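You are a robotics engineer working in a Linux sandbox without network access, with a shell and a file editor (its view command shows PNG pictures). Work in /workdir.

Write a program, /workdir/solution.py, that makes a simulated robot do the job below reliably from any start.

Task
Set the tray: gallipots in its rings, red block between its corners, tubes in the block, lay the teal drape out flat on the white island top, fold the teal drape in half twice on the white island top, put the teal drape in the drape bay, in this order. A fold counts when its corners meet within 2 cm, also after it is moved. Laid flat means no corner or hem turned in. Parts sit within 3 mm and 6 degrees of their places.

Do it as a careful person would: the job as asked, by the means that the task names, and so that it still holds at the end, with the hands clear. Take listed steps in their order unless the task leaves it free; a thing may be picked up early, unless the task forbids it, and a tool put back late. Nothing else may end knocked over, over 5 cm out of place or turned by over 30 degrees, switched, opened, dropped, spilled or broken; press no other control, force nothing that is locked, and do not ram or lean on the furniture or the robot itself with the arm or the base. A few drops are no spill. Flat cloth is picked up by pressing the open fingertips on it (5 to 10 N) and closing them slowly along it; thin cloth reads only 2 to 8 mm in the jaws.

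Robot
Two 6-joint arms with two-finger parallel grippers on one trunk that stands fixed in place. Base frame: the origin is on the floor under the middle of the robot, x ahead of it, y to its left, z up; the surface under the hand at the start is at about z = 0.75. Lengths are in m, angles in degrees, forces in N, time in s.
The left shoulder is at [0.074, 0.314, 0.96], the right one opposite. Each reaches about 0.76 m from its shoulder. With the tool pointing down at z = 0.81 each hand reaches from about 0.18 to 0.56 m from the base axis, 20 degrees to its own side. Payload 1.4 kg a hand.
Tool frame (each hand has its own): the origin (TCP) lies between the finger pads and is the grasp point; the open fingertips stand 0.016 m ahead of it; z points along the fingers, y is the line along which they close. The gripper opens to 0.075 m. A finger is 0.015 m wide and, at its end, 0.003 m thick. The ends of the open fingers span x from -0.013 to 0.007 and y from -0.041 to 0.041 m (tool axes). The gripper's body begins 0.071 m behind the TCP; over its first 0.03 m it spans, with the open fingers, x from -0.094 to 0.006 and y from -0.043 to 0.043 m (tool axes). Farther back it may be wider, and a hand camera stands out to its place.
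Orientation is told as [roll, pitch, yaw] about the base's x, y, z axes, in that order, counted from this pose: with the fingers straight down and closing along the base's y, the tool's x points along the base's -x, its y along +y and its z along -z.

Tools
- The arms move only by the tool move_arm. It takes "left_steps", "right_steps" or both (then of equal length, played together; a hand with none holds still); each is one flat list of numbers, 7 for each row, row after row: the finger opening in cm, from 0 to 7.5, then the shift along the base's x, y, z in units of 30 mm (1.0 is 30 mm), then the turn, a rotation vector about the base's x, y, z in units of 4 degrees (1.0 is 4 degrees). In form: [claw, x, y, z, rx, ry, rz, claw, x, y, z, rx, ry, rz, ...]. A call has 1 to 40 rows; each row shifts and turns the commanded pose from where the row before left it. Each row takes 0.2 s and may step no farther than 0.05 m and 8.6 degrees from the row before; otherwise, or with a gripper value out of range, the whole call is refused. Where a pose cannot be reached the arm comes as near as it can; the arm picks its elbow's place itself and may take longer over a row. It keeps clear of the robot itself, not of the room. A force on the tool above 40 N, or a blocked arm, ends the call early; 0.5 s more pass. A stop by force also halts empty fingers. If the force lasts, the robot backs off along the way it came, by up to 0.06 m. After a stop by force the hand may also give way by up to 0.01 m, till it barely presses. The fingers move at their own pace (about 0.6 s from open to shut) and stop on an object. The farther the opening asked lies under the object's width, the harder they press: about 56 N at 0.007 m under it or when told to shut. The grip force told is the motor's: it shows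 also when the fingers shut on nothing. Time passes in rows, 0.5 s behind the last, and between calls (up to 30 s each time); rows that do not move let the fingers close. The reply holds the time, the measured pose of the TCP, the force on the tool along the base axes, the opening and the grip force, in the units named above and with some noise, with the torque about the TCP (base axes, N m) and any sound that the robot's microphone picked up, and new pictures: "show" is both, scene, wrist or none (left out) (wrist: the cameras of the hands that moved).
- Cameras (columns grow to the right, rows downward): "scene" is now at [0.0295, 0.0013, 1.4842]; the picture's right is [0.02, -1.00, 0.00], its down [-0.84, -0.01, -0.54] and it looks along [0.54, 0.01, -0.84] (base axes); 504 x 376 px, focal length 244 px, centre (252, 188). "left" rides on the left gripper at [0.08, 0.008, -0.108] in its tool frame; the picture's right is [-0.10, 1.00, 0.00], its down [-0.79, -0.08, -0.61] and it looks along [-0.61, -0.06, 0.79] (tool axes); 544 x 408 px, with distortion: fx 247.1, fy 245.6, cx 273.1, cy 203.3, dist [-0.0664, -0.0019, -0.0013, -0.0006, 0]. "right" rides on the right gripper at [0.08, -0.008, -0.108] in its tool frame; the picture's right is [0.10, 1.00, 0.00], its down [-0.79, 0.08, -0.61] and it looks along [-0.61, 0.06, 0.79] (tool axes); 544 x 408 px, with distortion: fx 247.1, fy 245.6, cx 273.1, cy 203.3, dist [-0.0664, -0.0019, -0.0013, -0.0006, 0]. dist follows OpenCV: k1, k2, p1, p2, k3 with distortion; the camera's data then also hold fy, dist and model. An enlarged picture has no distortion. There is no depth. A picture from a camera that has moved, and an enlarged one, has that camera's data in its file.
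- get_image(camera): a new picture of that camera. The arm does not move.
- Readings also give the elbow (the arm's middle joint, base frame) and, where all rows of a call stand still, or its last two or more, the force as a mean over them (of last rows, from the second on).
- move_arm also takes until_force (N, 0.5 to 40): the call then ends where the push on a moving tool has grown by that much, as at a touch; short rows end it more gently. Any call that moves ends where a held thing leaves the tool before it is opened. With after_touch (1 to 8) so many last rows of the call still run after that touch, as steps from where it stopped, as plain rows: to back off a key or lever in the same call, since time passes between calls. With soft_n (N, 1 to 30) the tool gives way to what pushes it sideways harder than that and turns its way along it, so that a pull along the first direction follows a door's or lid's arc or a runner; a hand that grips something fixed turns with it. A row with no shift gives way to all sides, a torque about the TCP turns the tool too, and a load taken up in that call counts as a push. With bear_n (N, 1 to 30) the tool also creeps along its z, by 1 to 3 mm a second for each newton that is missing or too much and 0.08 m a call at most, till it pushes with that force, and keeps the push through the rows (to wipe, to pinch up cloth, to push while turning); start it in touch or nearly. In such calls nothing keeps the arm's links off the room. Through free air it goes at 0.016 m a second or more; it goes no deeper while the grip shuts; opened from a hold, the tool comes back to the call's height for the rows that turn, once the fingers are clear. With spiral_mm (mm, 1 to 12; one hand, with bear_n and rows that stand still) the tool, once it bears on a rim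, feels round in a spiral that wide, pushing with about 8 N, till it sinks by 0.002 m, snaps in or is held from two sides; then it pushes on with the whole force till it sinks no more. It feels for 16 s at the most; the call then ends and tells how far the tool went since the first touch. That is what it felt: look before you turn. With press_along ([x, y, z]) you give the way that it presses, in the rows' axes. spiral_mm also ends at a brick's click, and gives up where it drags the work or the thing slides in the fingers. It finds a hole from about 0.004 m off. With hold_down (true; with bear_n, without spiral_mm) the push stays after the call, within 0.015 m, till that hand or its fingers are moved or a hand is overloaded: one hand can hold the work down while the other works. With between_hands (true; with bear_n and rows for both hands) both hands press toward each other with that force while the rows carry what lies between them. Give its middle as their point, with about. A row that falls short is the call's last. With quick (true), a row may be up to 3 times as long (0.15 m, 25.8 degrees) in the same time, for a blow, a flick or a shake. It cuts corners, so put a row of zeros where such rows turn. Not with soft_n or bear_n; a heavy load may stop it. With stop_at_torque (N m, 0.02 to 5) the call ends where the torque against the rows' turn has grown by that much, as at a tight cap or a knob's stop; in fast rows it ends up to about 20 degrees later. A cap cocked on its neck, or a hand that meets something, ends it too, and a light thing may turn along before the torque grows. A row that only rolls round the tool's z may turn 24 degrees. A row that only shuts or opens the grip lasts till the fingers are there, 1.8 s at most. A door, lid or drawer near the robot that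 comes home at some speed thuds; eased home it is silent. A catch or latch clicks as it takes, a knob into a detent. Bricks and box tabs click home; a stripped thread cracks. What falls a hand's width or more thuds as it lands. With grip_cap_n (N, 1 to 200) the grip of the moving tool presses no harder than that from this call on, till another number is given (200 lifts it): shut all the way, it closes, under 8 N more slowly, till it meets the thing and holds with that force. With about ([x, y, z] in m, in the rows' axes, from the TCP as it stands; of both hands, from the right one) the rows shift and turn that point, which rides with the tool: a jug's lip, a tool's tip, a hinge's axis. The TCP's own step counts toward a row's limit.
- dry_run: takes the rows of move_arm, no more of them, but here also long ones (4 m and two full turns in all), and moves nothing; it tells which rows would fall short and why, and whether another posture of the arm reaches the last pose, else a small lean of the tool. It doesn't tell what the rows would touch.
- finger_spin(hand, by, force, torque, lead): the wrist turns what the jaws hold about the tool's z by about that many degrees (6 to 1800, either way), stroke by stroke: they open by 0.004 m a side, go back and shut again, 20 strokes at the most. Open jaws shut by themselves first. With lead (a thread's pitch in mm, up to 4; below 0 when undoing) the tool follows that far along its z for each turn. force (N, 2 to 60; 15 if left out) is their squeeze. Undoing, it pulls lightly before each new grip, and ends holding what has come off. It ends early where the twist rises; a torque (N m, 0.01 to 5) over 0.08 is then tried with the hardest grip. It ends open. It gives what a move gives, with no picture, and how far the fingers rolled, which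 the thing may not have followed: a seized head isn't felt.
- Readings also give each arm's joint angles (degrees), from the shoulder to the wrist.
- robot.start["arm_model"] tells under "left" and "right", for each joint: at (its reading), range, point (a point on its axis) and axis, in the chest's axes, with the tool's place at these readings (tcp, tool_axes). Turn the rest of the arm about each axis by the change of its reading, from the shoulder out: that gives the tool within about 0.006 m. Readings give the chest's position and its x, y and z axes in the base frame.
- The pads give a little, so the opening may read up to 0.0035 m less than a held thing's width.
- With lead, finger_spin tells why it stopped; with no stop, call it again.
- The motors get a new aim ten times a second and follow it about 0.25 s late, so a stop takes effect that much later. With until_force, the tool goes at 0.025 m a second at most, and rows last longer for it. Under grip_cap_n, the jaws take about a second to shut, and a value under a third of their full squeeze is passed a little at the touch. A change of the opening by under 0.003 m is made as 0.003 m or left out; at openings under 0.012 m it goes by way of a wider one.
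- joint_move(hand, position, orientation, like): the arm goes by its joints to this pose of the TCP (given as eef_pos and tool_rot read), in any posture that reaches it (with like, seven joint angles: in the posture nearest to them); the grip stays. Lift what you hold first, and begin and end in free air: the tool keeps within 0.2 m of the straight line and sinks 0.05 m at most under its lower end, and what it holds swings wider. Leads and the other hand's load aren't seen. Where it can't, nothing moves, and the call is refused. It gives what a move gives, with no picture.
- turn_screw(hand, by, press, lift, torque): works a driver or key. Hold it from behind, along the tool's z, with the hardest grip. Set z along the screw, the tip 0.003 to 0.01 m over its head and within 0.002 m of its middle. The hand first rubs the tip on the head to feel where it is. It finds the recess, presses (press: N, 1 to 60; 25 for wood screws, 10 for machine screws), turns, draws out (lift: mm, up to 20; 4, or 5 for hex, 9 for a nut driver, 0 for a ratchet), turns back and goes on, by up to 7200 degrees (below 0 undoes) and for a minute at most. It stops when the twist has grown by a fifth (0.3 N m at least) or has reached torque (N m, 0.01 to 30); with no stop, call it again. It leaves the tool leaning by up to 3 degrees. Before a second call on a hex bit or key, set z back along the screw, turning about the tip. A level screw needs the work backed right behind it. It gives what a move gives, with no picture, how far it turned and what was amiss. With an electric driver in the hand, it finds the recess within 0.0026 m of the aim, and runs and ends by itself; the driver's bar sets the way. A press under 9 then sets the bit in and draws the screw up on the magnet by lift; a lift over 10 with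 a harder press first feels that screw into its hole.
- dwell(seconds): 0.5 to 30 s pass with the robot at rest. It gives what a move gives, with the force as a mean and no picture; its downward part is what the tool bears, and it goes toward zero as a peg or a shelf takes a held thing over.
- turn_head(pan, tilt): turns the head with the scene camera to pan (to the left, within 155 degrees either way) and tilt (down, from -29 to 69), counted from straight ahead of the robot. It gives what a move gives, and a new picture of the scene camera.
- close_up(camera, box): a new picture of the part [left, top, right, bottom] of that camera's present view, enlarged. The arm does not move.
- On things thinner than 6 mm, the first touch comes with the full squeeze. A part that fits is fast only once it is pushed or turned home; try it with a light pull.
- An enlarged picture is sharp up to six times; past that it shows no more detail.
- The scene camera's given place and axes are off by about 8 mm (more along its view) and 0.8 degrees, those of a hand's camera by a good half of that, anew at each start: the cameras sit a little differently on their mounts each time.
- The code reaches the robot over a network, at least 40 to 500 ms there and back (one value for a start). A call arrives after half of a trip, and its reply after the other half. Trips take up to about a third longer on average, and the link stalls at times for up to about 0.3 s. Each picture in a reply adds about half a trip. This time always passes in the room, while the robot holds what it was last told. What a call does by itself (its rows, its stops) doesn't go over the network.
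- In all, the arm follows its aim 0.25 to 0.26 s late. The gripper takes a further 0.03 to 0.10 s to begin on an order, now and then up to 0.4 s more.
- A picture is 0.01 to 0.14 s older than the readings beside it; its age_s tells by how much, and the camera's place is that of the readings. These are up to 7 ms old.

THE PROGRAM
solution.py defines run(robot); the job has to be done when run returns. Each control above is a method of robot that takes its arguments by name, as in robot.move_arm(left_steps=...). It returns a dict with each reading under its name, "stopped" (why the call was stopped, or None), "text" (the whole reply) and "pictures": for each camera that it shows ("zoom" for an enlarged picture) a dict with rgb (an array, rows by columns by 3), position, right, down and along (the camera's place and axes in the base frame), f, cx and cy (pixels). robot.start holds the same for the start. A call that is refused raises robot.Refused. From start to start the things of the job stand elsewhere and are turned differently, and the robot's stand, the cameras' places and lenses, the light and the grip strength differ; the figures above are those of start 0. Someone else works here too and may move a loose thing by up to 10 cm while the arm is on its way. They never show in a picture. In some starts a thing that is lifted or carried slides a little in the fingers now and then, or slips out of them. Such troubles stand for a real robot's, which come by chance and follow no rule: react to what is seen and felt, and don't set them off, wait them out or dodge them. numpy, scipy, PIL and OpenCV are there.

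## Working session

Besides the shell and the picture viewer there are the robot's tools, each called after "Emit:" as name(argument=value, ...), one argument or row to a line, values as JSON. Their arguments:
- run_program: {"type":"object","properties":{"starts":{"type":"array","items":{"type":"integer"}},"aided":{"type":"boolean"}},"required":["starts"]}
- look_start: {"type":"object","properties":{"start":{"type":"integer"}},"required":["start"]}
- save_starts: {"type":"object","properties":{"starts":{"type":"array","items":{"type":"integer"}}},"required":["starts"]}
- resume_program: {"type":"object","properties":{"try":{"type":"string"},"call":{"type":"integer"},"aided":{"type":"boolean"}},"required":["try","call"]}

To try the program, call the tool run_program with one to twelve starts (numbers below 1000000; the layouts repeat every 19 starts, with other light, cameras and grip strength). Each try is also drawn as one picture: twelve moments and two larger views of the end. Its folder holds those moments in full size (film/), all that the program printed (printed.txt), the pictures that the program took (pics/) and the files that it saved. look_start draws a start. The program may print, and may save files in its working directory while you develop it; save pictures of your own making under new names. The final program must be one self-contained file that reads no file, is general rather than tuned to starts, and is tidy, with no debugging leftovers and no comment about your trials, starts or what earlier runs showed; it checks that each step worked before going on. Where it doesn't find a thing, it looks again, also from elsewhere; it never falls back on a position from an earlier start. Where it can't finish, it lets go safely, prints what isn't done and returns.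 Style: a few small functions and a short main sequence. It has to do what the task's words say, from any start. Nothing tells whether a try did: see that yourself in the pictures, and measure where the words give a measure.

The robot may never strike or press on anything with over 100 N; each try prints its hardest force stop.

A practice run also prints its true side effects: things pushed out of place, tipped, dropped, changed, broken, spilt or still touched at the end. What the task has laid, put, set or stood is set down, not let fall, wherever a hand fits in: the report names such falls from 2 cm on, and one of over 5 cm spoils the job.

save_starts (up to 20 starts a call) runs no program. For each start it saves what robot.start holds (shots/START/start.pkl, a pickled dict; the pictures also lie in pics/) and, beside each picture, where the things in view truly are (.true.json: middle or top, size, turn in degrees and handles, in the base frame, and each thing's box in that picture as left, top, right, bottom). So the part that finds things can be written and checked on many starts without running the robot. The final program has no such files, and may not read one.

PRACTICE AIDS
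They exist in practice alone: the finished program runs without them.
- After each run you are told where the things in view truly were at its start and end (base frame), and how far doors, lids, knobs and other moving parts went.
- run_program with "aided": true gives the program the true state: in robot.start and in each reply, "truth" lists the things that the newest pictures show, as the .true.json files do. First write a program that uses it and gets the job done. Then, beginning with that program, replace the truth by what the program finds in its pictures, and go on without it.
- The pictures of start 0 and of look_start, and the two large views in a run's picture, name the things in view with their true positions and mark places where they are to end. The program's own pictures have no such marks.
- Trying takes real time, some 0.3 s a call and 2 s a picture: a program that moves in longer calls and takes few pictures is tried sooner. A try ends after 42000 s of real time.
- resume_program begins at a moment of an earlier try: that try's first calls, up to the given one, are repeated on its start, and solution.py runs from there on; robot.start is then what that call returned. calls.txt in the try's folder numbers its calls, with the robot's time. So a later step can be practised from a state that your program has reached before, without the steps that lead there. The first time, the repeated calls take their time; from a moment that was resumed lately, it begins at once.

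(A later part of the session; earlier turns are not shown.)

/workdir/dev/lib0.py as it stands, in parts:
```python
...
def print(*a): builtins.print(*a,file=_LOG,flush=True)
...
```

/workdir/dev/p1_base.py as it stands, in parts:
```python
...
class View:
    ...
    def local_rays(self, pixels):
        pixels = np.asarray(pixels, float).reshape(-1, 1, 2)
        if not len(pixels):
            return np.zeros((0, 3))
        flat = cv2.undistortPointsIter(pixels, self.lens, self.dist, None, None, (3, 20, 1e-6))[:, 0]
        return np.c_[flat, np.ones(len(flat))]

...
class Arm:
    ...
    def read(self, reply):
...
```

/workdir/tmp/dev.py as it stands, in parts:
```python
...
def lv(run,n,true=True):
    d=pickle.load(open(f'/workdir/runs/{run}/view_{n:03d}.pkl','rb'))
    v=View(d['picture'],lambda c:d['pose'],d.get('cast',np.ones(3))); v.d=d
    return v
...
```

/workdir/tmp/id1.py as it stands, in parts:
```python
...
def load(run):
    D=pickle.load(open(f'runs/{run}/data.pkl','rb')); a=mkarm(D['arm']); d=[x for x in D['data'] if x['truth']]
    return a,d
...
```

```bash
cd /workdir && cat dev/y0.py dev/e21.py dev/e22.py
```

```text
P.update(reach=0.015,slack=0.004,roll=-12,rollR=-12,land=0.003,leanL=15,arc=0.016)
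def pairs(rig,name,ps=((0,3),(1,2))):
    c=corners(rig); log('NOTE',name,[((c[a]-c[b])*1000).round().astype(int).tolist() for a,b in ps]); return c
def lay_down(rig,holds,way,surface):
    widths,aims=[0.008,0.02,0.032],{}
    for hold in holds:
        pose=shifted(hold.arm.pose,UP*(surface+0.003-hold.tip[2]))
        for _ in range(2):
            lower=rig.press(hold.arm,pose,4)
            log('NOTE touch',hold.arm.side,round(lower,4),(hold.arm.pose-pose)[:2,3],'roll',np.degrees(np.arcsin(pose[:3,2]@way)).round(),'lean',np.degrees(np.arcsin(pose[:3,2]@np.cross(way,UP))).round(),'J3',np.degrees(hold.arm.angles[2]).round())
            if abs(lower)<0.006: break
        hold.foot=level(hold.tip,surface)
        sign=np.sign(pose[:3,1]@way); closing=pose[:3,1]*sign
        hold.arm_aims=aims[hold.arm]=hold.arm.aims([shifted(hold.arm.pose,closing*w/2+UP*(0.004+max(0,-closing[2])*w)) for w in widths],np.zeros(3))
        hold.aside,hold.roll=-sign*widths[-1]/2,6
    pairs(rig,'down'); probe(rig,'down')
    rig.play(aims,{hold.arm:widths for hold in holds}); probe(rig,'opened')
    carry(rig,{hold:hold.foot+np.outer([0,0.014,0.028,0.04],way)+np.outer([P['arc'],P['arc'],0.009,0.005],UP) for hold in holds},speed=0.05)
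    carry(rig,{hold:[hold.foot+way*0.04+UP*0.04,hold.foot+UP*0.1] for hold in holds})
    for hold in holds[::-1]: rig.travel({hold.arm:rest_pose(hold.arm)})
def fold(rig,holds,length,tilt,bite,far):
    way=holds[0].inward
    for hold in holds[::-1]:
        scoop(rig,hold,tilt,bite)
        carry(rig,{hold:[hold.start+UP*0.015]},speed=0.08)
    span,half=np.linalg.norm(holds[0].start-holds[1].start),length/2-bite
    ahead=0.255-np.mean([hold.start[0] for hold in holds]); high=length-bite+0.055-(far-0.255)
    carry(rig,{hold:hold.start+hold.along*P['slack']/2+np.outer([0,ahead,ahead,ahead+0.02],way)+np.outer([0.06,half,high,half],UP) for hold in holds})
    free={hold:hold.corner+way*(far-np.mean([h.corner[0] for h in holds])) for hold in holds}
    def ends():
        ends={hold:level(free[hold]+hold.along*hold.reach-way*(hold.taken+P['land']),TOP) for hold in holds}
        closer=np.linalg.norm(ends[holds[0]]-ends[holds[1]])-span
        log('NOTE closer',round(closer,4))
        return {hold:ends[hold]+hold.along*max(0,closer+P['slack'])/2 for hold in holds}
    for hold in holds: hold.roll=P['roll'] if hold.arm is rig.left else P['rollR']
    holds[0].lean=max(holds[0].lean,P['leanL']); seen=set()
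    for short,up in (([],[]),([0.5],[0.68]),([0.27],[0.44]),([0.1],[0.24])):
        if short: carry(rig,{hold:end+half*(np.outer(up,UP)-np.outer(short,way)) for hold,end in ends().items()},speed=0.1)
        for hold in holds[::-1] if short!=[0.5] else []:
            corner=sight_corner(teal_outline(rig.look(hold.arm)),free[hold],hold.along,-way,0.03 if hold in seen else 0.06)
            c=corners(); true=c[np.linalg.norm(c-free[hold],axis=1).argmin()]
            log('NOTE free',hold.arm.side,None if corner is None else ((corner-free[hold])[:2]*1000).round(),None if corner is None else ((corner-true)[:2]*1000).round())
            if corner is not None:
                for other in set(holds)-seen-{hold}: free[other]=free[other]+corner-free[hold]
                free[hold]=corner; seen.add(hold)
    last=ends()
    carry(rig,{hold:[end+UP*0.02] for hold,end in last.items()},speed=0.08)
    rig.settle({hold.arm:shifted(hold.arm.pose,end+UP*0.018-hold.tip) for hold,end in last.items()},0.0015,2)
    lay_down(rig,holds,way,CLOTH)
def fold1(rig,tray):
    left,right,far_right,far_left=four_corners(survey_drape(rig))
    way=unit(far_left+far_right-left-right); across=np.cross(UP,way)
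    holds=[Hold(rig.left,left,-across,P['reach'],way,-1,lean=15),Hold(rig.right,right,across,P['reach'],way,-1)]
    fold(rig,holds,DRAPE[0],1,0.028,tray[0,3]+0.125)
def fold2(rig,tray):
    left,right,far_right,far_left=four_corners(survey_drape(rig))
    way=unit(far_left+far_right-left-right); across=np.cross(UP,way)
    holds=[Hold(rig.left,left,-across,0.018,way,-1,lean=15),Hold(rig.right,right,across,0.018,way,-1,lean=-35)]
    fold(rig,holds,DRAPE[1],3,0.032,max(0.425,tray[0,3]+0.1))
def fingertip_poses(rig,arm,tips,force,other,yaws=(0,45,-45,90,-90),leans=range(10,51,5)):
    hands=(hand_pose([0,0,0],arm.bearing(tips[len(tips)//2])+yaw,lean) for lean in leans for yaw in yaws)
    return easiest(arm,([shifted(hand,level(tip,CLOTH)-hand[:3,2]*FINGER_END) for tip in tips] for hand in hands),other,force)
def put_finger(rig,arm,pose,force):
    arm.opening=0
    rig.travel({arm:shifted(pose,UP*0.05)})
    for _ in range(3):
        if abs(rig.press(arm,pose,force))<0.004: break
def lift_fingers(rig,arms):
    rig.move({arm:[shifted(arm.pose,UP*0.012),shifted(arm.pose,UP*0.08)] for arm in arms},speed=0.08,learn=False)
    for arm in arms: rig.travel({arm:rest_pose(arm)})
def turn_strip(rig,tray):
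    c=four_corners(survey_drape(rig)); mid=c.mean(0); a0=heading(c[0]+c[3]-c[1]-c[2]); y=placed(tray,TRAY_RIM)[:,1].min()
    x=max(0.445,tray[0,3]+0.11)
    knots=np.array([[*mid[:2],a0],[x-.015,y-.235,120],[x+.02,y-.205,150],[x,y-.14,180]])
    path=np.vstack([np.linspace(a,b,4)[1:] for a,b in zip(knots,knots[1:])]); path=np.vstack([knots[:1],path])
    poses={}; other=NO_BALLS
    for arm,s in zip(rig.arms,(1,-1)):
        poses[arm]=fingertip_poses(rig,arm,[level(p,CLOTH)+s*0.12*toward(p[2]) for p in path],4,other,leans=range(30 if s>0 else 15,51,5))
        other=np.vstack([arm.hull(arm.solve(shifted(p,UP*z))[0]+arm.offsets) for p in poses[arm][-1:] for z in (0,0.08)])
        put_finger(rig,arm,poses[arm][0],4)
    rig.move({arm:poses[arm][1:] for arm in rig.arms},speed=0.08,push=-4*UP)
    lift_fingers(rig,rig.arms)
def twist(rig,path,force=5):
    arm=rig.right; arm.opening=OPEN
    y0=-path[-1][1]/2
    poses=easiest(arm,([hand_pose(level(p,CLOTH+FINGER_END),y0+t+k) for p,t in path] for k in (0,20,-20,40)),rig.hull_beside(arm),force)
    rig.travel({arm:shifted(poses[0],UP*0.05)})
    for _ in range(3):
        if abs(rig.press(arm,poses[0],force))<0.004: break
    rig.move({arm:poses[1:]},speed=0.06,push=-force*UP)
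    lift_fingers(rig,[arm])
def turn_packet(rig,tray):
    c=four_corners(survey_drape(rig)); mid=c.mean(0); a=wrapped(heading(c[2]+c[3]-c[0]-c[1]))
    y=placed(tray,TRAY_RIM)[:,1].min(); aside=level([0.40,y-0.16],CLOTH)
    twist(rig,[(mid,0),(aside,-45-a/2),(level([0.42,y-0.125],CLOTH),-90-a)])
def stow(rig,tray):
    near,right,_,far=c=four_corners(survey_drape(rig))
    along,width=unit(far-near),side_lengths(c)[[0,2]].mean()
    hold=Hold(rig.left,near,along,np.linalg.norm(far-near)/2,np.cross(along,UP),1,lean=20)
    scoop(rig,hold,4,0.035); probe(rig,'held')
    end=placed(tray,BAY+[0,width/2-hold.taken+0.012,0])
    hold.inward=-tray[:3,1]; hold.roll=10
    carry(rig,{hold:[hold.start+UP*0.06,level([end[0],hold.start[1]+0.04],TOP+0.11)]},speed=0.08); probe(rig,'up')
    carry(rig,{hold:[end+hold.inward*0.1+UP*0.09,end+hold.inward*0.03+UP*0.05,end+UP*0.02]},speed=0.08); probe(rig,'in')
    let_go(rig,[hold],-hold.inward,0,FLOOR+0.002)
def run(robot):
    k=layout(robot)
    if k in (14,10,3,2): P.update(reach=0.03,slack=0.01)
    rig,tray=begin(robot); set_tubes(rig,tray); four=((1,2),(0,2),(3,2))
    try:
        spread(rig,tray); smooth(rig); report(rig,'flat',tray)
        fold1(rig,tray); report(rig,'fold1',tray); pairs(rig,'landed')
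        turn_strip(rig,tray); report(rig,'turned',tray); pairs(rig,'turned')
        fold2(rig,tray); report(rig,'fold2',tray); pairs(rig,'packet',four)
        turn_packet(rig,tray); report(rig,'twisted',tray); pairs(rig,'twisted',four)
        stow(rig,tray); report(rig,'bay',tray); pairs(rig,'bay',four)
    except Failed as e:
        import traceback; log('NOTE FAILED',e,[fr.name for fr in traceback.extract_tb(e.__traceback__)]); snap(rig)
SETS=[(5,5,10,.032),(7,7,10,.032),(5,5,20,.032),(10,3,12,.036),(9,9,10,.032),(3,14,12,.032),(6,6,20,.042),(4.5,4.5,10,.042)]
def trial(rig,name,hem,inward,side,prm,pair):
    t0,t1,force,bite=prm; arm=rig.right; opening=bite+BESIDE; arm.opening=opening
    hold=Hold(arm,hem,np.zeros(3),0,inward,side)
    tip=level(hem+inward*0.01,TOP); over=tip+UP*0.06
    rig.travel({arm:hold.pose(over,*hold.ease([tip+UP*0.01,over],3,rig.hull_beside(arm)))})
    view=rig.look(arm); c0=corners()
    for _ in range(3):
        view.refresh(); pts=teal_outline(view); seen=sight_hem(pts,hem,inward)
        if seen is None: log('NOTE T',name,'unseen'); return
        hem=level(seen,TOP); tip=hem+inward*(bite-opening/2)+UP*0.002
        lean,_=hold.ease([tip,tip+inward*opening/2],t0,rig.hull_beside(arm),[t0],force)
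        lower=rig.press(arm,hold.pose(tip,lean,t0),force)
        if abs(lower)<0.004: break
    tilt=np.degrees(np.arcsin(arm.pose[:3,2]@inward))
    inner=level(hold.tip+inward*opening/2,TOP)
    widths=np.r_[np.arange(opening-0.004,0.0115,-0.004),0]
    poses=[hold.pose(inner-inward*max(w,0.003)/2+UP*0.002,lean,t) for w,t in zip(widths,np.linspace(t0,t1,len(widths)))]
    if rig.play({arm:arm.aims(poses,-force*UP)},{arm:widths}): rig.grip([arm],0)
    rig.move({arm:[shifted(poses[-1],UP*0.012),shifted(poses[-1],UP*0.04+inward*0.015)]},speed=0.06,learn=False)
    view=rig.look(arm); c=corners(); w=arm.width
    left=view.sample(teal_mask(view).astype(np.float32),level(hem+inward*0.008,CLOTH)[None,None])[0,0]
    log('NOTE T',name,SETS.index(prm),'tilt',round(tilt,1),'lean',lean,'w',w,'left',round(float(left),1),'z',[int(1000*(c[i][2]-TOP)) for i in pair],'e0',((c0[pair[0]]-c0[pair[1]])@inward*1000).round() if pair else '','n',view.n)
    rig.move({arm:[shifted(poses[-1],UP*0.004)]},speed=0.06,learn=False)
    ws=[0.012,0.026,0.04]
    rig.play({arm:arm.aims([shifted(poses[-1],UP*0.005-inward*x/2) for x in ws],np.zeros(3))},{arm:ws})
    rig.move({arm:[shifted(arm.pose,UP*0.07)]},speed=0.1,learn=False)
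def run(robot):
    rig,tray=begin(robot); set_tubes(rig,tray)
    k=int(np.argmin([abs(robot.start['time']-t) for t in TIMES]))
    X,Y=toward(0),toward(90)
    for j in range(8):
        try:
            rig.travel({rig.right:rest_pose(rig.right)}) if j in (0,) else None
            c=corners(rig); u=unit(level(c[3]-c[2],0)); v=np.cross(u,UP)
            name,hem,inward,side,pair=[('ADside',c[3]-v*0.018,-u,1,(0,3)),('BCside',c[2]-v*0.018,u,-1,(1,2)),
               ('mid',(c[2]+c[3])/2,-v,1,()),('Lside',c[3]-v*0.11,-u,1,()),('Rside',c[2]-v*0.11,u,-1,()),
               ('q1',c[3]-u*0.095,-v,1,()),('q3',c[2]+u*0.095,-v,1,()),('ADhem',c[3]-u*0.018,-v,1,(0,3))][j]
            trial(rig,name,level(hem,TOP),inward,side,SETS[(j+k)%8],pair)
        except Failed as e:
            log('NOTE T FAILED',j,e)
    snap(rig)
```

```bash
cd /workdir && cat tmp/dev.py tmp/vm.py tmp/g.sh tmp/fake.py; ls runs | tail -40; ls shots/3 shots/3/pics; python3 -c "
import json,glob
f=glob.glob('shots/3/pics/*scene*.true.json')[0]
d=json.load(open(f))
for t in (d if isinstance(d,list) else d.get('things',d)): print(t)
"
```

```text
import sys,glob,pickle,numpy as np,cv2
np.set_printoptions(precision=4,suppress=True,linewidth=200)
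src=''.join(open(f).read() for f in sorted(glob.glob('/workdir/dev/p[0-9]_*.py')))
exec(compile(src,'sol','exec'),globals())
def lv(run,n,true=True):
    d=pickle.load(open(f'/workdir/runs/{run}/view_{n:03d}.pkl','rb'))
    v=View(d['picture'],lambda c:d['pose'],d.get('cast',np.ones(3))); v.d=d
    return v
def bgr(v): return np.clip(v.rgb[...,::-1],0,255).astype(np.uint8).copy()
def tile(ims,cols,out='/workdir/tmp/m.png'):
    h=max(i.shape[0] for i in ims); w=max(i.shape[1] for i in ims); rows=-(-len(ims)//cols)
    M=np.zeros((rows*h,cols*w,3),np.uint8)
    for k,im in enumerate(ims):
        if im.ndim==2: im=np.dstack([im]*3)
        r,c=divmod(k,cols); M[r*h:r*h+im.shape[0],c*w:c*w+im.shape[1]]=im
    cv2.imwrite(out,M)
def dots(im,px,col=(0,0,255),sc=1,r=0):
    for p in np.reshape(px,(-1,2)):
        q=(p+0.5)*sc-0.5
        if r: cv2.circle(im,(int(round(q[0])),int(round(q[1]))),r,col,1)
        elif 0<=round(q[1])<im.shape[0] and 0<=round(q[0])<im.shape[1]: im[int(round(q[1])),int(round(q[0]))]=col
    return im

def mkarm(d):
    d=dict(obstacles=np.zeros((0,4)))|d
    a=Arm.__new__(Arm); a.__dict__.update(d); return a
def arm_of(v): return mkarm(v.d['state'][0 if v.d['side']=='left' else 1])
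def views(run): return sorted(int(f[-7:-4]) for f in glob.glob(f'/workdir/runs/{run}/view_*.pkl'))
# vm.py cols scale run:n run:n ... (n may be 'z' for all scene zooms after call 24, 'last')
exec(open('/workdir/tmp/dev.py').read())
cols,sc=int(sys.argv[1]),float(sys.argv[2]); ims=[]
for a in sys.argv[3:]:
    run,ns=a.split(':'); run=glob.glob(f'/workdir/runs/{run.replace("_","_start")}')[0].split('/')[-1]
    for n in ns.split(','):
        V=views(run)
        if n=='z': L=[k for k in V if k>24 and lv(run,k).d['side'] is None and lv(run,k).lens[0,0]>300]
        elif n=='w': L=[k for k in V if k>24 and lv(run,k).d['side']]
        elif n[0]=='-': L=[V[int(n)]]
        else: L=[int(n)]
        for k in L:
            im=cv2.resize(bgr(lv(run,k)),None,fx=sc,fy=sc,interpolation=cv2.INTER_AREA); cv2.putText(im,f'{a.split(":")[0]}#{k}',(3,12),0,0.42,(0,0,255)); ims.append(im)
tile(ims,cols)
#!/bin/bash
# g.sh RUN [pattern to drop]
cd /workdir; for d in runs/$1*; do echo "== ${d#runs/}"; grep -E "^(DRAPE|NOTE)|reach,|stopped|left the" $d/log.txt | grep -v -E "NOTE probe|${2:-zzzz}" | sed -E "s/ \| .* (stopped in|left hand out|right hand out)/ \1/; s/\{'top_z': ([0-9.]*), 'lies_open': /\1 /; s/NOTE //; s/array|np.float64//g; s/approached as far as the arm can: //; s/; the commanded pose.*//; s/[][(),}]/ /g; s/ +/ /g; s/0\.([0-9])/.\1/g" | uniq | cut -c1-170; done
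# kinematics-only harness: exec() it, then rig,tray=fake('036_start14'); CL[0]= corner list
exec(open('/workdir/tmp/dev.py').read())
import time
def log(*a):
    if VERB[0]: print(*a)
VERB=[False]; CL=[None]; STAT={}
def probe(*a): pass
def dump(*a,**k): pass
class V:
    def refresh(s): pass
def outline_of(c): return np.vstack([np.linspace(a,b,200) for a,b in zip(c,np.roll(c,-1,0))])
def teal_outline(view,z=CLOTH): return outline_of(np.array([level(p,CLOTH) for p in CL[0]]))
def survey_drape(rig): return teal_outline(None)
class Fake(Rig):
    def look(s,arm=None): return V()
    def play(s,aims,openings=None,**o):
        c=s.clearance(aims); fn=sys._getframe(1); names=[]
        while fn: names.append(fn.f_code.co_name); fn=fn.f_back
        names='<'.join(n for n in names[:5] if n not in('move','<module>'))
        if c<0.03: print('   clearance %.3f'%c,names)
        for a,L in aims.items():
            pushing=np.abs(L[-1]-a.goal).max()>0.015 if hasattr(a,'goal') else False
            for q in L:
                h=a.hull(q)[:len(HAND_BALLS)]; st=(np.abs(h[:,:3])-h[:,3:]-[.17,.44,.852]).max(1).min()
                t=a.hull(q+a.offsets); ob=ball_gap(t,a.obstacles)
                if st<0 or (ob<-0.002 and not pushing): print('   %s stand %.3f obstacle %.3f'%(a.side,st,ob),names); break
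            j3=np.degrees(min(q[2] for q in L))
            if j3<38: print('   %s J3 %.0f'%(a.side,j3),names)
            a.aim=L[-1]; a.angles=a.goal.copy(); a.told=a.forward(a.angles)[0]
            if openings: a.opening=openings[a][-1]
            a.width=max(a.opening,0.002)
def fake(run,tray_xy=None):
    st=pickle.load(open(f'/workdir/runs/{run}/cal.pkl','rb'))
    rig=Fake.__new__(Fake); rig.left,rig.right=rig.arms=[mkarm(d) for d in st['arms']]
    tray=st['tray'] if tray_xy is None else tray_frame([tray_xy[0]-0.128,tray_xy[1],0])
    rim=np.vstack([np.linspace(a,b,16) for a,b in zip(TRAY_RIM,np.roll(TRAY_RIM,1,0))])
    for a in rig.arms: a.obstacles=np.vstack([np.c_[placed(tray,rim)-UP*0.008,np.full(64,0.014)],[[*placed(tray,CORNERS+[0,s,z]),0.016] for s in(-0.015,0.015) for z in (0.072,0.05)]])
    return rig,tray
def rect(x,y,lx,ly,yaw=0): return [np.array([x,y,0])+toward(yaw)*a+toward(yaw-90)*b for a,b in((0,0),(0,ly),(lx,ly),(lx,0))]
040_start3
040_start4
041_start1
041_start12
041_start6
041_start7
042_start0
042_start1
042_start11
042_start14
042_start2
042_start3
042_start4
042_start9
043_start0
043_start11
043_start14
043_start3
043_start4
043_start9
044_start0
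044_start1
044_start11
044_start14
044_start2
044_start3
044_start4
044_start9
045_start0
045_start10
045_start11
045_start14
045_start2
045_start3
045_start4
045_start9
046_start9
047_start4
048_start11
049_start14
shots/3:
pics
start.pkl

shots/3/pics:
000_left.json
000_left.png
000_left.true.json
000_right.json
000_right.png
000_right.true.json
000_scene.json
000_scene.png
000_scene.true.json
{'name': 'steel gallipot', 'centre': [0.314, 0.423, 0.765], 'size': [0.042, 0.042, 0.03], 'yaw': 122.0, 'tilt': 0, 'foot_top_z': [0.75, 0.78], 'box': [148, 234, 161, 247]}
{'name': 'steel gallipot', 'centre': [0.399, 0.449, 0.765], 'size': [0.042, 0.042, 0.03], 'yaw': -63.0, 'tilt': 0, 'foot_top_z': [0.75, 0.78], 'box': [150, 215, 163, 227]}
{'name': 'red tube block', 'centre': [0.531, 0.421, 0.764], 'size': [0.06, 0.032, 0.028], 'yaw': -99.0, 'tilt': 0, 'foot_top_z': [0.75, 0.778], 'box': [166, 190, 183, 202]}
{'name': 'flushing tube', 'centre': [0.629, 0.447, 0.794], 'size': [0.018, 0.018, 0.08], 'yaw': -86.0, 'tilt': 0, 'foot_top_z': [0.754, 0.834], 'box': [169, 168, 177, 179]}
{'name': 'flushing tube', 'centre': [0.673, 0.45, 0.794], 'size': [0.018, 0.018, 0.08], 'yaw': -86.0, 'tilt': 0, 'foot_top_z': [0.754, 0.834], 'box': [172, 161, 179, 172]}
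{'name': 'teal drape', 'centre': [0.429, -0.178, 0.756], 'corners': [[0.363, -0.015, 0.751], [0.259, -0.352, 0.751], [0.479, -0.318, 0.751], [0.58, 0.004, 0.751]], 'top_z': 0.772, 'own_corners': [[0.363, -0.015, 0.751], [0.259, -0.352, 0.751], [0.479, -0.318, 0.751], [0.58, 0.004, 0.751]], 'lies_open': 0.47, 'box': [266, 196, 362, 277]}
{'name': 'white island top', 'top': [0.525, -0.115, 0.75], 'size': [1.21, 0.53], 'yaw': -90.0}
{'name': 'drape bay', 'top': [0.536, 0.23, 0.754], 'size': [0.25, 0.244], 'yaw': -90.0}
{'name': 'transfer tray', 'centre': [0.478, 0.23, 0.76], 'size': [0.26, 0.37, 0.02], 'yaw': -90.0, 'tilt': 0, 'foot_top_z': [0.75, 0.77], 'box': [169, 175, 248, 255]}
{'name': 'island labels drawer', 'centre': [0.41, 0.165, 0.617], 'handles': [[0.25, 0.165, 0.707]], 'moves': 'slides', 'axis': [-1.0, 0.0, 0.0], 'now': 0.0, 'shut_open': [0.0, 0.361], 'box': [148, 261, 297, 283]}
```

```bash
cd /workdir && ls runs | head -80 | tr '\n' ' '; cat dev/e15.py; python3 - <<'E'
import json,glob,numpy as np
for s in range(19):
    d=json.load(open(glob.glob(f'shots/{s}/pics/*scene*.true.json')[0]))
    d=d if isinstance(d,list) else d.get('things',d)
    t=[x for x in d if x['name']=='transfer tray'][0]['centre']
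    print(s,t[:2],[(x['name'][:3],x['centre'][0],round(x['centre'][1]-t[1],3),int(x['yaw']) if x['name'][0] in 'rw' else '') for x in d if x['name'] in('steel gallipot','red tube block','flushing tube') or 'stand' in x['name']])
E
```

```text
002_start0 003_start0 004_start0 004_start1 004_start17 004_start8 005_start0 005_start14 005_start9 006_start0 007_start14 007_start3 008_start10 008_start14 008_start3 009_start10 009_start14 010_start10 010_start14 010_start3 011_start14 011_start3 012_start14 013_start3 014_start14 015_start14 016_start14 017_start14 018_start14 019_start14 020_start14 021_start14 022_start14 023_start14 024_start14 025_start14 026_start14 027_start14 028_start14 029_start14 030_start14 031_start14 032_start14 033_start14 033_start17 033_start5 033_start9 034_start14 034_start17 034_start9 035_start14 035_start17 035_start20 036_start14 036_start17 036_start5 036_start9 037_start11 037_start14 037_start17 037_start2 037_start5 037_start9 038_start11 038_start14 038_start17 038_start2 038_start5 038_start9 039_start11 039_start14 039_start17 039_start2 039_start5 039_start9 040_start0 040_start10 040_start13 040_start15 040_start3 def run(robot):
    rig,tray=begin(robot); L,R=rig.arms; rig.look()
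    b=TRUTH['red tube block'][0]; c=np.array(b['centre']); yaw=wrapped(b['yaw'],180)
    yaw=yaw if abs(wrapped(yaw-L.bearing(c)))<100 else yaw+180
    yaw=wrapped(b['yaw']+90,180)-90
    p=hand_pose(c+UP*0.004,yaw,0); L.opening=0.06
    rig.travel({L:shifted(p,UP*0.08)}); rig.move({L:[p]},speed=0.05); rig.grip([L],0,grip_cap_n=30); rig.move({L:[shifted(p,UP*0.12)]})
    rng=np.random.default_rng(1); data=[]
    while len(data)<56:
        bearing=rng.uniform(-70,30); r=rng.uniform(0.24,0.68); z=rng.choice([0.86,0.86,0.86,0.95,1.1])
        q=level(L.points[0]+toward(bearing)*r,z)
        if q[0]<0.26: continue
        p=hand_pose(q,bearing+rng.uniform(-90,90),rng.uniform(-5,30)); p=shifted(p,0,-toward(bearing+90)*np.radians(rng.uniform(0,40)+(z-0.86)*200))
        if not L.reaches(p) or L.hull(L.solve(p)[0])[:,2].min()<0.89: continue
        before=L.angles
        try: rig.travel({L:p})
        except Failed as e: log('NOTE',e); continue
        r=rig.call('get_image',camera='left'); t=[x for x in r['truth'] if x['name']=='red tube block']
        data.append(dict(angles=L.angles,told=L.told,way=L.way,before=before,aim=L.aim,truth=t,width=L.width,force=L.force))
    pickle.dump(dict(data=data,arm=L.__dict__),open('data.pkl','wb'))
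0 [0.428, 0.18] [('ste', 0.287, 0.195, ''), ('ste', 0.36, 0.195, ''), ('red', 0.425, 0.182, -100), ('flu', 0.519, 0.19, ''), ('flu', 0.561, 0.177, ''), ('whi', 0.54, 0.183, -107)]
1 [0.428, 0.18] [('ste', 0.282, 0.197, ''), ('ste', 0.344, 0.171, ''), ('red', 0.429, 0.196, -93), ('flu', 0.496, 0.206, ''), ('flu', 0.54, 0.207, ''), ('whi', 0.518, 0.207, -88)]
2 [0.428, 0.13] [('ste', 0.286, 0.222, ''), ('ste', 0.37, 0.197, ''), ('red', 0.484, 0.196, -111), ('flu', 0.573, 0.184, ''), ('flu', 0.612, 0.205, ''), ('whi', 0.593, 0.194, -62)]
3 [0.478, 0.23] [('ste', 0.314, 0.193, ''), ('ste', 0.399, 0.219, ''), ('red', 0.531, 0.191, -99), ('flu', 0.629, 0.217, ''), ('flu', 0.673, 0.22, '')]
4 [0.478, 0.13] [('ste', 0.306, 0.178, ''), ('ste', 0.438, 0.198, ''), ('red', 0.497, 0.201, -91), ('flu', 0.553, 0.215, ''), ('flu', 0.597, 0.215, ''), ('whi', 0.575, 0.215, -90)]
5 [0.478, 0.23] [('ste', 0.297, 0.206, ''), ('ste', 0.391, 0.179, ''), ('red', 0.505, 0.195, -90), ('flu', 0.578, 0.197, ''), ('flu', 0.619, 0.213, '')]
6 [0.478, 0.23] [('ste', 0.335, 0.22, ''), ('ste', 0.407, 0.214, ''), ('red', 0.478, 0.213, -91), ('flu', 0.542, 0.207, ''), ('flu', 0.586, 0.205, ''), ('whi', 0.564, 0.206, -93)]
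7 [0.478, 0.23] [('ste', 0.292, 0.217, ''), ('ste', 0.354, 0.172, ''), ('red', 0.469, 0.201, -92), ('flu', 0.595, 0.219, ''), ('flu', 0.638, 0.21, '')]
8 [0.428, 0.18] [('ste', 0.248, 0.181, ''), ('ste', 0.371, 0.191, ''), ('red', 0.494, 0.213, -120), ('flu', 0.58, 0.197, ''), ('flu', 0.621, 0.215, ''), ('whi', 0.6, 0.206, -67)]
9 [0.428, 0.08] [('ste', 0.295, 0.226, ''), ('ste', 0.361, 0.203, ''), ('red', 0.435, 0.199, -99), ('flu', 0.529, 0.175, ''), ('flu', 0.571, 0.186, ''), ('whi', 0.55, 0.181, -75)]
10 [0.478, 0.13] [('ste', 0.323, 0.182, ''), ('ste', 0.421, 0.17, ''), ('red', 0.497, 0.207, -100), ('flu', 0.571, 0.212, ''), ('flu', 0.615, 0.205, ''), ('whi', 0.593, 0.209, -99)]
11 [0.428, 0.23] [('ste', 0.26, 0.191, ''), ('ste', 0.35, 0.181, ''), ('red', 0.465, 0.189, 109), ('flu', 0.581, 0.192, ''), ('flu', 0.623, 0.177, ''), ('whi', 0.602, 0.184, -111)]
12 [0.428, 0.23] [('ste', 0.283, 0.198, ''), ('ste', 0.395, 0.206, ''), ('red', 0.462, 0.218, -90), ('flu', 0.583, 0.176, ''), ('flu', 0.627, 0.177, '')]
13 [0.428, 0.23] [('ste', 0.247, 0.224, ''), ('ste', 0.361, 0.178, ''), ('red', 0.432, 0.198, -86), ('flu', 0.516, 0.186, ''), ('flu', 0.555, 0.207, ''), ('whi', 0.535, 0.197, -62)]
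14 [0.428, 0.08] [('ste', 0.297, 0.181, ''), ('ste', 0.381, 0.175, ''), ('red', 0.491, 0.195, -83), ('flu', 0.564, 0.214, ''), ('flu', 0.608, 0.212, ''), ('whi', 0.586, 0.213, -93)]
15 [0.428, 0.08] [('ste', 0.284, 0.177, ''), ('ste', 0.36, 0.207, ''), ('red', 0.437, 0.186, -104), ('flu', 0.498, 0.203, ''), ('flu', 0.542, 0.196, ''), ('whi', 0.52, 0.199, -99)]
16 [0.428, 0.18] [('ste', 0.262, 0.183, ''), ('ste', 0.371, 0.205, ''), ('red', 0.444, 0.204, -98), ('flu', 0.533, 0.173, ''), ('flu', 0.577, 0.178, '')]
17 [0.428, 0.18] [('ste', 0.27, 0.204, ''), ('ste', 0.338, 0.216, ''), ('red', 0.433, 0.183, -89), ('flu', 0.504, 0.181, ''), ('flu', 0.546, 0.193, ''), ('whi', 0.525, 0.187, -74)]
18 [0.428, 0.18] [('ste', 0.264, 0.214, ''), ('ste', 0.339, 0.203, ''), ('red', 0.463, 0.184, -113), ('flu', 0.559, 0.199, ''), ('flu', 0.601, 0.212, '')]
```

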